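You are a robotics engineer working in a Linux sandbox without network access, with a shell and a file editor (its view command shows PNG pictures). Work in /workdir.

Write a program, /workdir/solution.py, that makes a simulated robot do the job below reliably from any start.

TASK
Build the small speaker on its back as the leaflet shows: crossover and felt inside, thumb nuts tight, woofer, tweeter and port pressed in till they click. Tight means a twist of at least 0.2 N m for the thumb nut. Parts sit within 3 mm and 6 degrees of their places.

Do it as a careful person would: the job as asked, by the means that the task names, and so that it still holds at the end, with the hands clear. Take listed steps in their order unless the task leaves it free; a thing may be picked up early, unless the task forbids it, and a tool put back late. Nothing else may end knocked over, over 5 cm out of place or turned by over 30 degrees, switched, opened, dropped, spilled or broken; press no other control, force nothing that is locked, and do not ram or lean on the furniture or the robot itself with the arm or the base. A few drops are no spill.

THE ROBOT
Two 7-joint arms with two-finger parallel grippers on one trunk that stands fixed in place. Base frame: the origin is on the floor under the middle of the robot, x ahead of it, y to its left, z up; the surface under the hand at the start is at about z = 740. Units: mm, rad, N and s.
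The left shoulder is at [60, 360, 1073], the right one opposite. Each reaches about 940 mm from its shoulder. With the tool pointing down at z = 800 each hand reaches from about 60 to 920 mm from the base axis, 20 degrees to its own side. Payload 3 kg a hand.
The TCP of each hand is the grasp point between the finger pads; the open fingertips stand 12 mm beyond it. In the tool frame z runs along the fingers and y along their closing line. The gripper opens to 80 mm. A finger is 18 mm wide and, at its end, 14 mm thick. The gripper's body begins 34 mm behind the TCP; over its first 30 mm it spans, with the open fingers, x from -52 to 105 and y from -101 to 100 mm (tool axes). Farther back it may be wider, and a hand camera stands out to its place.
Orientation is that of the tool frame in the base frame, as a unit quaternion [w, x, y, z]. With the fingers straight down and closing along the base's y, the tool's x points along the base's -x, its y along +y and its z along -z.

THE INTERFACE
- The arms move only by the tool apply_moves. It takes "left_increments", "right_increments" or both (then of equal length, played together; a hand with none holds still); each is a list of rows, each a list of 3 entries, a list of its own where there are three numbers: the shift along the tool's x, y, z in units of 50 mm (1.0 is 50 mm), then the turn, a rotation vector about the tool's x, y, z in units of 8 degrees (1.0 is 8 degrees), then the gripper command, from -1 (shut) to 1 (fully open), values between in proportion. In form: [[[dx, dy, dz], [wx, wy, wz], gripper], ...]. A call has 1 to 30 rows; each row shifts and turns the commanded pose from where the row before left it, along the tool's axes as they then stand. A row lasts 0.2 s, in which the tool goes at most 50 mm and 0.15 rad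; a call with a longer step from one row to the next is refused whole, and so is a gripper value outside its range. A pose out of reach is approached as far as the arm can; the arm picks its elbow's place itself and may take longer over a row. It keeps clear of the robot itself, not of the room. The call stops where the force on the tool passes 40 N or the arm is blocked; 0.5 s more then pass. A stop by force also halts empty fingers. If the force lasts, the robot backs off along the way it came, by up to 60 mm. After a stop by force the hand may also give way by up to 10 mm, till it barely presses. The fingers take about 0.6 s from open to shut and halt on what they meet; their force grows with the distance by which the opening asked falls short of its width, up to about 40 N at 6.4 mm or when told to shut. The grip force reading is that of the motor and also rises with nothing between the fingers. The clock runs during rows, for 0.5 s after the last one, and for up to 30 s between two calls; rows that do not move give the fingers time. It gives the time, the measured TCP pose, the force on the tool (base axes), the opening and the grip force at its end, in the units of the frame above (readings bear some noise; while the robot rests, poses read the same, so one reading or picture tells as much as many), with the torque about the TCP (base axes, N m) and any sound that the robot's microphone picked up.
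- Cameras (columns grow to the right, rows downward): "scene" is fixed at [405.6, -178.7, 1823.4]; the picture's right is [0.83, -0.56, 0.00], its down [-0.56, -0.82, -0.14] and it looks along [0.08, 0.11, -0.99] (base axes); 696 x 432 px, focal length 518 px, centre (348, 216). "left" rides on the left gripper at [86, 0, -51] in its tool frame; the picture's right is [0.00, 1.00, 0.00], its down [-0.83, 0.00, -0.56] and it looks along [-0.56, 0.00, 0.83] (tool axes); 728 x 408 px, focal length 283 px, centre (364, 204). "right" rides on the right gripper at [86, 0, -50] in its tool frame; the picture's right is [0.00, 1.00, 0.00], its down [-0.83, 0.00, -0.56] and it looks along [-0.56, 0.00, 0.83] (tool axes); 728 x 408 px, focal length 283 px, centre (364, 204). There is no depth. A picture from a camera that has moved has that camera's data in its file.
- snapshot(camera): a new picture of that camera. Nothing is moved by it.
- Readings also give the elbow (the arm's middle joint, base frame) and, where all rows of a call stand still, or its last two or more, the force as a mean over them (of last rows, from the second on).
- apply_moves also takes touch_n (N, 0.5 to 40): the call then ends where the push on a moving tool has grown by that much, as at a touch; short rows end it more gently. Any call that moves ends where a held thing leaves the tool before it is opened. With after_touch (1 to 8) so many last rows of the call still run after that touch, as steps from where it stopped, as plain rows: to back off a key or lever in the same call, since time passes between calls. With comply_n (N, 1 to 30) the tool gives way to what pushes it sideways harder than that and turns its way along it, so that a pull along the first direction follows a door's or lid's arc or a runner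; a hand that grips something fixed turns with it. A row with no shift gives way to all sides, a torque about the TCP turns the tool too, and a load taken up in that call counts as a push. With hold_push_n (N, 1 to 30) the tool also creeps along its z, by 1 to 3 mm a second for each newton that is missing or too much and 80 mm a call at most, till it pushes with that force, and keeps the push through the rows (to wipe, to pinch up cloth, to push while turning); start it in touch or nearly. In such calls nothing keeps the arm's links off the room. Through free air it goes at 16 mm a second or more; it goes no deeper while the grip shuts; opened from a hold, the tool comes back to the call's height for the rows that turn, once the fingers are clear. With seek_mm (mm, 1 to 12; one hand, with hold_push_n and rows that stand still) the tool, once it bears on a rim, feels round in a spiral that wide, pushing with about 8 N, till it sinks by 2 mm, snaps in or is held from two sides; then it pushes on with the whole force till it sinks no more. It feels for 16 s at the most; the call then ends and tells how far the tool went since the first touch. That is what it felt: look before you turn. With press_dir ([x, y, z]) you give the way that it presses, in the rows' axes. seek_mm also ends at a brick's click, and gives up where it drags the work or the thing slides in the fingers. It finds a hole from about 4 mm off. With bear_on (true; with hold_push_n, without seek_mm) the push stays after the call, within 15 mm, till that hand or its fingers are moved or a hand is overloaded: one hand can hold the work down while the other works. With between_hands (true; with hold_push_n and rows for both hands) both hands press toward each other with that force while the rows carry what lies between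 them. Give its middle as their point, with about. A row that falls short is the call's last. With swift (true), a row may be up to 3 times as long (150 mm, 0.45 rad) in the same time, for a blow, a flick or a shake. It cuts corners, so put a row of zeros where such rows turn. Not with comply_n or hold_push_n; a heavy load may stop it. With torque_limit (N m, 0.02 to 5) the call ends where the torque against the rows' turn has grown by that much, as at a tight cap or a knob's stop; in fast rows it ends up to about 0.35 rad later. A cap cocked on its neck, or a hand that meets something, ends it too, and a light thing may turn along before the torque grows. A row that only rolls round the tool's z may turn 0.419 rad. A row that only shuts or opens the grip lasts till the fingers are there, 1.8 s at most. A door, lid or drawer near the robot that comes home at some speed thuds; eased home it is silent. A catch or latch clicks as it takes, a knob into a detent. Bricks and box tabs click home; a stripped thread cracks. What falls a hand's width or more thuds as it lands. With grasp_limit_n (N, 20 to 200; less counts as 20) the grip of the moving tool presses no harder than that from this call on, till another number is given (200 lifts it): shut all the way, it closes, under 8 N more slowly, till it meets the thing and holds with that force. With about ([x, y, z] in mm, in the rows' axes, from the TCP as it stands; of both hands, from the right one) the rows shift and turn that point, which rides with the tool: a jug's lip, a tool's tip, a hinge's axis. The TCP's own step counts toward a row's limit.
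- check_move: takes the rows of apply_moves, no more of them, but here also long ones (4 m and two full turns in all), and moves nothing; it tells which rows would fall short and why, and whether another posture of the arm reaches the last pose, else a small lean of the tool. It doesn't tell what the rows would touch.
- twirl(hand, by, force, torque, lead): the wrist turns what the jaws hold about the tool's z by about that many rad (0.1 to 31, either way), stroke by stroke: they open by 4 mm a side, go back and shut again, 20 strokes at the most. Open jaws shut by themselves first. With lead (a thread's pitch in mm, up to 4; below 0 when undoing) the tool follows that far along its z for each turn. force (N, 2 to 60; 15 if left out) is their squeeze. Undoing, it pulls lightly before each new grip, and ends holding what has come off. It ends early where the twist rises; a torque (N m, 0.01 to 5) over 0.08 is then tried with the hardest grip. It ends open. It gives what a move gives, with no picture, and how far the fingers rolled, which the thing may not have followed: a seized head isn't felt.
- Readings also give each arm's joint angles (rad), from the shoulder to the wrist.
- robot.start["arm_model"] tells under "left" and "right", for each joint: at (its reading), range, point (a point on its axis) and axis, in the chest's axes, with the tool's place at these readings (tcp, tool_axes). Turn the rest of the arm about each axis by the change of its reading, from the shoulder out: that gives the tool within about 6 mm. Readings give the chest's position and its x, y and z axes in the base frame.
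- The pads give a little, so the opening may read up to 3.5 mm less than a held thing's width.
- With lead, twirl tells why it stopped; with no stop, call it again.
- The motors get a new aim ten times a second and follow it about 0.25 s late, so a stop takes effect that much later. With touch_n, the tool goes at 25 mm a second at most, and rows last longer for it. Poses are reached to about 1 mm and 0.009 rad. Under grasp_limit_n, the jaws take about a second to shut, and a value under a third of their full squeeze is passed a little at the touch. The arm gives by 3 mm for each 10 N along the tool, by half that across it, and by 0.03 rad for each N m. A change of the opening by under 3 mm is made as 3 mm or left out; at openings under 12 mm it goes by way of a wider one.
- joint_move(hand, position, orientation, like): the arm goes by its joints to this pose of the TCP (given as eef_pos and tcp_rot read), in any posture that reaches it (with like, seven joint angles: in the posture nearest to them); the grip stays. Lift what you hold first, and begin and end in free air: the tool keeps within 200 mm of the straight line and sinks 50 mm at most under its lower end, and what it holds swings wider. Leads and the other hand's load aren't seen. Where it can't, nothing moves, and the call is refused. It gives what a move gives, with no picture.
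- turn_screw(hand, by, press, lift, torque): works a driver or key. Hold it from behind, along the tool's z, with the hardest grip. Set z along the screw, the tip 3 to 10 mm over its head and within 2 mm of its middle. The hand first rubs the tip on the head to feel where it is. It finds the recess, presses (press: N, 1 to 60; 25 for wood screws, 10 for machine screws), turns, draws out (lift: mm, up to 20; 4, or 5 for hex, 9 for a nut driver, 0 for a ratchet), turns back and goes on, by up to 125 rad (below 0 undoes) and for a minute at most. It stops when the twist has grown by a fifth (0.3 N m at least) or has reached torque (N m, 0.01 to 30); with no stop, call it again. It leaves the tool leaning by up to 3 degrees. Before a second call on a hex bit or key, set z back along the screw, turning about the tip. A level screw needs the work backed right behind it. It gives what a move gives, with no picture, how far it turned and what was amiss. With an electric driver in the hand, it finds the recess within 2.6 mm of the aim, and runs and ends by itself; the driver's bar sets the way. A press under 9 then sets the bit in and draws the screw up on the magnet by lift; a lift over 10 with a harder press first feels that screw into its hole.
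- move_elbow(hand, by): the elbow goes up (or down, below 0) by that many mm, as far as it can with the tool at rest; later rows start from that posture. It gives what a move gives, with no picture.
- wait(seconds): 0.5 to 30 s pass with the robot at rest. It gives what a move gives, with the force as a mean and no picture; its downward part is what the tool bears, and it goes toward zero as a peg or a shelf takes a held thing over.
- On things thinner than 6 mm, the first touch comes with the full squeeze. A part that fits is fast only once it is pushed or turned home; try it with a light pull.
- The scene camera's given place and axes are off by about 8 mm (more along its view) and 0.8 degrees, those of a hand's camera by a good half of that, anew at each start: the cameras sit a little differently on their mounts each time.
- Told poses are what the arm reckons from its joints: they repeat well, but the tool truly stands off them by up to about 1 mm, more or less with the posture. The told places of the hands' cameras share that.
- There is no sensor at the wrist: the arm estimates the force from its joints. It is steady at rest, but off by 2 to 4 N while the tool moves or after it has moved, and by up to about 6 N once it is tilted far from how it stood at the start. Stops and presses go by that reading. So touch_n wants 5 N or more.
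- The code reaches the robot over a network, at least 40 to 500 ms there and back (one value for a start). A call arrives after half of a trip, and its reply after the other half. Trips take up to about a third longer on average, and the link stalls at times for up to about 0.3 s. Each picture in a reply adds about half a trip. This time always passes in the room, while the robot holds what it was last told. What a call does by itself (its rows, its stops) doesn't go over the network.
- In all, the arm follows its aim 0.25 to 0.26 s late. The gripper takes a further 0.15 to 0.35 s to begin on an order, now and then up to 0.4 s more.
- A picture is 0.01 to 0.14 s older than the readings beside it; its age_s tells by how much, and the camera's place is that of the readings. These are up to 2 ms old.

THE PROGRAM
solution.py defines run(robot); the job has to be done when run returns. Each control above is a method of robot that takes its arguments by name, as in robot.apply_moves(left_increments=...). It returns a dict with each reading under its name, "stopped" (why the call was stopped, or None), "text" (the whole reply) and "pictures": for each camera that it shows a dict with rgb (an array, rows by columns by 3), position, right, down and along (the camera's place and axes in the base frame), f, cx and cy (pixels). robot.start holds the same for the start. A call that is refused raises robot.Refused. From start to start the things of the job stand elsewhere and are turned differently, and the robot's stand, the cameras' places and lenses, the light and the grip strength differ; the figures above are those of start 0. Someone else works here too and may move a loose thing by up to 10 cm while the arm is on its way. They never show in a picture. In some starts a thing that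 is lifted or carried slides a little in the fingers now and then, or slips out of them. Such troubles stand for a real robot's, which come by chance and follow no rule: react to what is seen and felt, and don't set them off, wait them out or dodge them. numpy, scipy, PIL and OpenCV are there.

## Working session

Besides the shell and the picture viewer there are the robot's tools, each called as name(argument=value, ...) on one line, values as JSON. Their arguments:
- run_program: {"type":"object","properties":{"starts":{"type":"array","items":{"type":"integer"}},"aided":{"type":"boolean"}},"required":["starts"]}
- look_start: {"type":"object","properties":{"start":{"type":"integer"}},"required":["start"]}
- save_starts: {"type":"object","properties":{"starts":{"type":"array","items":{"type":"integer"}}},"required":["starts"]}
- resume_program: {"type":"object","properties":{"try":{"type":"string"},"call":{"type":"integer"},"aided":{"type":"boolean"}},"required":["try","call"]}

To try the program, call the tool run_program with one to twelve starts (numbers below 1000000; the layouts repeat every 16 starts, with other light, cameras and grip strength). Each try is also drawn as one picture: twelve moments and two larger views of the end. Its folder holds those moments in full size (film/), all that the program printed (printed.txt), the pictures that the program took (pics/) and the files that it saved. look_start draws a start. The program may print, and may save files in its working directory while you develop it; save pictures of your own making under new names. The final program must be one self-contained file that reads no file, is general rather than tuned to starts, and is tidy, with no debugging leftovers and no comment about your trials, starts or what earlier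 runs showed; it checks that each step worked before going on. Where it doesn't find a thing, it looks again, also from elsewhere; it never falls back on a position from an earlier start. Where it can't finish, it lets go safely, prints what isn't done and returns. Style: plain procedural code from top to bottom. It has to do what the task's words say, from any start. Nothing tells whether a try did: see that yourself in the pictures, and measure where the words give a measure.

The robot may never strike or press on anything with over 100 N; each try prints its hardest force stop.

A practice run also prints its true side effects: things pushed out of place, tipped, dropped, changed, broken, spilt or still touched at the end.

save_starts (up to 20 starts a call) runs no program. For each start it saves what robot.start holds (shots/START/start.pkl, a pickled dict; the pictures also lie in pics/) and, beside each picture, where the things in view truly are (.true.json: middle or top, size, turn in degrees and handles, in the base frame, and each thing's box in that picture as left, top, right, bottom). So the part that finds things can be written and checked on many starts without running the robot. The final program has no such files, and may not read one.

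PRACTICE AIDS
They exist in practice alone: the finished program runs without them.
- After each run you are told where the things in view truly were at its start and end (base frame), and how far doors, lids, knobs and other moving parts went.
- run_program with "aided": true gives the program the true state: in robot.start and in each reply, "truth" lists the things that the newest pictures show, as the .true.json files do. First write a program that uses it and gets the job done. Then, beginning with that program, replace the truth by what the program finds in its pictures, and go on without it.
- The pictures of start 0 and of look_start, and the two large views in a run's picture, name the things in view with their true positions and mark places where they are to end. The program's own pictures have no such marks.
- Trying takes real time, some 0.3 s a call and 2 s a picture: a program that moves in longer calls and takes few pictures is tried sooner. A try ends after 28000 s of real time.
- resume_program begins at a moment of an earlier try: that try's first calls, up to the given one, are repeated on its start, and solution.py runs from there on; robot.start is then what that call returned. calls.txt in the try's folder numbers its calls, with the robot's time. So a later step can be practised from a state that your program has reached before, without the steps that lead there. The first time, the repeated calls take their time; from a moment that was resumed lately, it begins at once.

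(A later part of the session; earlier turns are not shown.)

resume_program(try="062_start387", call=145, aided=true)

```text
start 387: the program ran to its end; ended at 326 s after 1 calls; force stops 0; side effects: spk nut3 is still touched; picture: runs/063_start387/film.png
truly, at the start (base frame, mm): speaker cabinet middle [782.0, -142.0, 789.0], turned 74.0 degrees; crossover board middle [867.0, 5.0, 754.0], turned -108.0 degrees; felt block middle [568.0, -18.0, 753.0], turned -88.0 degrees; baffle board middle [782.0, -316.0, 766.0], turned -91.0 degrees; woofer middle [680.0, 96.0, 759.0], turned 10.0 degrees; tweeter middle [773.0, 104.0, 752.0], turned -50.0 degrees; port tube middle [556.0, -121.0, 758.0], turned 68.0 degrees; thumb nut middle [519.0, 72.0, 747.0], turned 9.0 degrees; thumb nut middle [736.0, 8.0, 747.0], turned -153.0 degrees; thumb nut middle [643.0, -315.0, 747.0], turned 44.0 degrees; thumb nut middle [578.0, -378.0, 747.0], turned -93.0 degrees; lamp lens middle [672.0, 184.0, 754.0], turned -90.0 degrees; control knob middle [672.0, 231.0, 754.0], turned -90.0 degrees; short glass valve middle [741.0, 255.0, 788.0], turned -90.0 degrees; control knob middle [672.0, 278.0, 754.0], turned -90.0 degrees; control knob middle [672.0, 325.0, 754.0], turned -90.0 degrees
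truly, at the end (base frame, mm): speaker cabinet middle [677.0, -141.0, 789.0], turned 74.0 degrees; crossover board middle [640.0, -129.0, 770.0], turned -107.0 degrees; felt block middle [725.0, -153.0, 765.0], turned -107.0 degrees; baffle board middle [682.0, -142.0, 822.0], turned 74.0 degrees; woofer middle [680.0, 96.0, 759.0], turned 10.0 degrees; tweeter middle [773.0, 104.0, 752.0], turned -50.0 degrees; port tube middle [461.0, -144.0, 758.0], turned 68.0 degrees; thumb nut middle [519.0, 72.0, 747.0], turned 9.0 degrees; thumb nut middle [736.0, 8.0, 747.0], turned -153.0 degrees; thumb nut middle [615.0, -71.0, 859.0], turned 139.0 degrees; thumb nut middle [578.0, -378.0, 747.0], turned -93.0 degrees; lamp lens middle [672.0, 184.0, 754.0], turned -90.0 degrees; baffle rest middle [761.0, -316.0, 751.0], turned -91.0 degrees; control knob middle [672.0, 231.0, 754.0], turned -90.0 degrees; metal valve middle [803.0, 195.0, 779.0], turned -90.0 degrees; short glass valve middle [741.0, 255.0, 788.0], turned -90.0 degrees
{'name': 'speaker cabinet', 'centre': [677.0, -141.0, 789.0], 'size': [124.0, 208.0, 99.0], 'yaw': 74.0, 'foot_top_z': [740.0, 839.0]}
{'name': 'crossover board', 'centre': [640.0, -129.0, 770.0], 'size': [70.0, 44.0, 28.0], 'yaw': -107.0, 'foot_top_z': [756.0, 784.0]}
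{'name': 'felt block', 'centre': [725.0, -153.0, 765.0], 'size': [56.0, 66.0, 26.0], 'yaw': -107.0, 'foot_top_z': [752.0, 778.0]}
```

resume_program(try="062_start390", call=243, aided=true)

```text
start 390: the program ran to its end; ended at 613 s after 1 calls; force stops 0; side effects: none; picture: runs/064_start390/film.png
truly, at the start (base frame, mm): speaker cabinet middle [790.0, -118.0, 789.0], turned 86.0 degrees; crossover board middle [528.0, -49.0, 754.0], turned 139.0 degrees; felt block middle [834.0, 54.0, 753.0], turned -97.0 degrees; baffle board middle [805.0, -268.0, 766.0], turned -88.0 degrees; woofer middle [744.0, 23.0, 759.0], turned -22.0 degrees; tweeter middle [700.0, 151.0, 752.0], turned -58.0 degrees; port tube middle [619.0, 144.0, 758.0], turned -52.0 degrees; thumb nut middle [580.0, -245.0, 747.0], turned -152.0 degrees; thumb nut middle [774.0, 138.0, 747.0], turned -167.0 degrees; thumb nut middle [801.0, -409.0, 747.0], turned 164.0 degrees; thumb nut middle [619.0, -4.0, 747.0], turned 92.0 degrees; lamp lens middle [672.0, 234.0, 754.0], turned -90.0 degrees; control knob middle [672.0, 281.0, 754.0], turned -90.0 degrees; control knob middle [672.0, 328.0, 754.0], turned -90.0 degrees; short glass valve middle [741.0, 305.0, 788.0], turned -90.0 degrees; baffle rest middle [784.0, -269.0, 751.0], turned -88.0 degrees
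truly, at the end (base frame, mm): speaker cabinet middle [689.0, -119.0, 789.0], turned 86.0 degrees; crossover board middle [649.0, -117.0, 770.0], turned 86.0 degrees; felt block middle [737.0, -122.0, 765.0], turned -94.0 degrees; baffle board middle [695.0, -119.0, 822.0], turned 86.0 degrees; woofer middle [744.0, 23.0, 759.0], turned -22.0 degrees; tweeter middle [700.0, 151.0, 752.0], turned -58.0 degrees; port tube middle [619.0, 144.0, 758.0], turned -52.0 degrees; thumb nut middle [580.0, -245.0, 747.0], turned -152.0 degrees; thumb nut middle [774.0, 138.0, 747.0], turned -167.0 degrees; thumb nut middle [616.0, -67.0, 840.0], turned -93.0 degrees; thumb nut middle [582.0, 36.0, 747.0], turned 159.0 degrees; baffle rest middle [784.0, -269.0, 751.0], turned -88.0 degrees; lamp lens middle [672.0, 234.0, 754.0], turned -90.0 degrees; control knob middle [672.0, 281.0, 754.0], turned -90.0 degrees; metal valve middle [803.0, 245.0, 779.0], turned -90.0 degrees; control knob middle [672.0, 375.0, 754.0], turned -90.0 degrees
{'name': 'speaker cabinet', 'centre': [689.0, -119.0, 789.0], 'size': [124.0, 208.0, 99.0], 'yaw': 86.0, 'foot_top_z': [740.0, 839.0]}
{'name': 'crossover board', 'centre': [649.0, -117.0, 770.0], 'size': [70.0, 44.0, 28.0], 'yaw': 86.0, 'foot_top_z': [756.0, 784.0]}
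{'name': 'felt block', 'centre': [737.0, -122.0, 765.0], 'size': [56.0, 66.0, 26.0], 'yaw': -94.0, 'foot_top_z': [752.0, 778.0]}
```

```bash
cd /workdir && cp tmp/final_062.py solution.py && cmp solution.py runs/062_start395/solution.py && echo restored
```

```text
restored
```

```bash
cd /workdir && cmp solution.py runs/062_start384/solution.py && python -m py_compile solution.py && echo same-and-compiles; grep -n "^import\|^from" solution.py; grep -n "open(\|pickle\|truth\|DEBUG\|#dev\|sleep\|print(" solution.py; grep -n -i "trial\|earlier run\|start [0-9]" solution.py
```

```text
same-and-compiles
6:from itertools import permutations
8:import cv2
9:import numpy as np
10:from scipy.optimize import least_squares
11:from scipy.spatial.transform import Rotation as Rot
211:def footprint(name, x):
814:    tops = [top - origin for t in things for top in footprint(t['name'], t['x'])]
1620:            print(f'{title}: {trouble}')
1640:        print(f'Clearing the hands: {trouble}')
1641:    print('Not done: ' + ', '.join(step[0] for step in steps) if steps else 'The speaker is built.')
```

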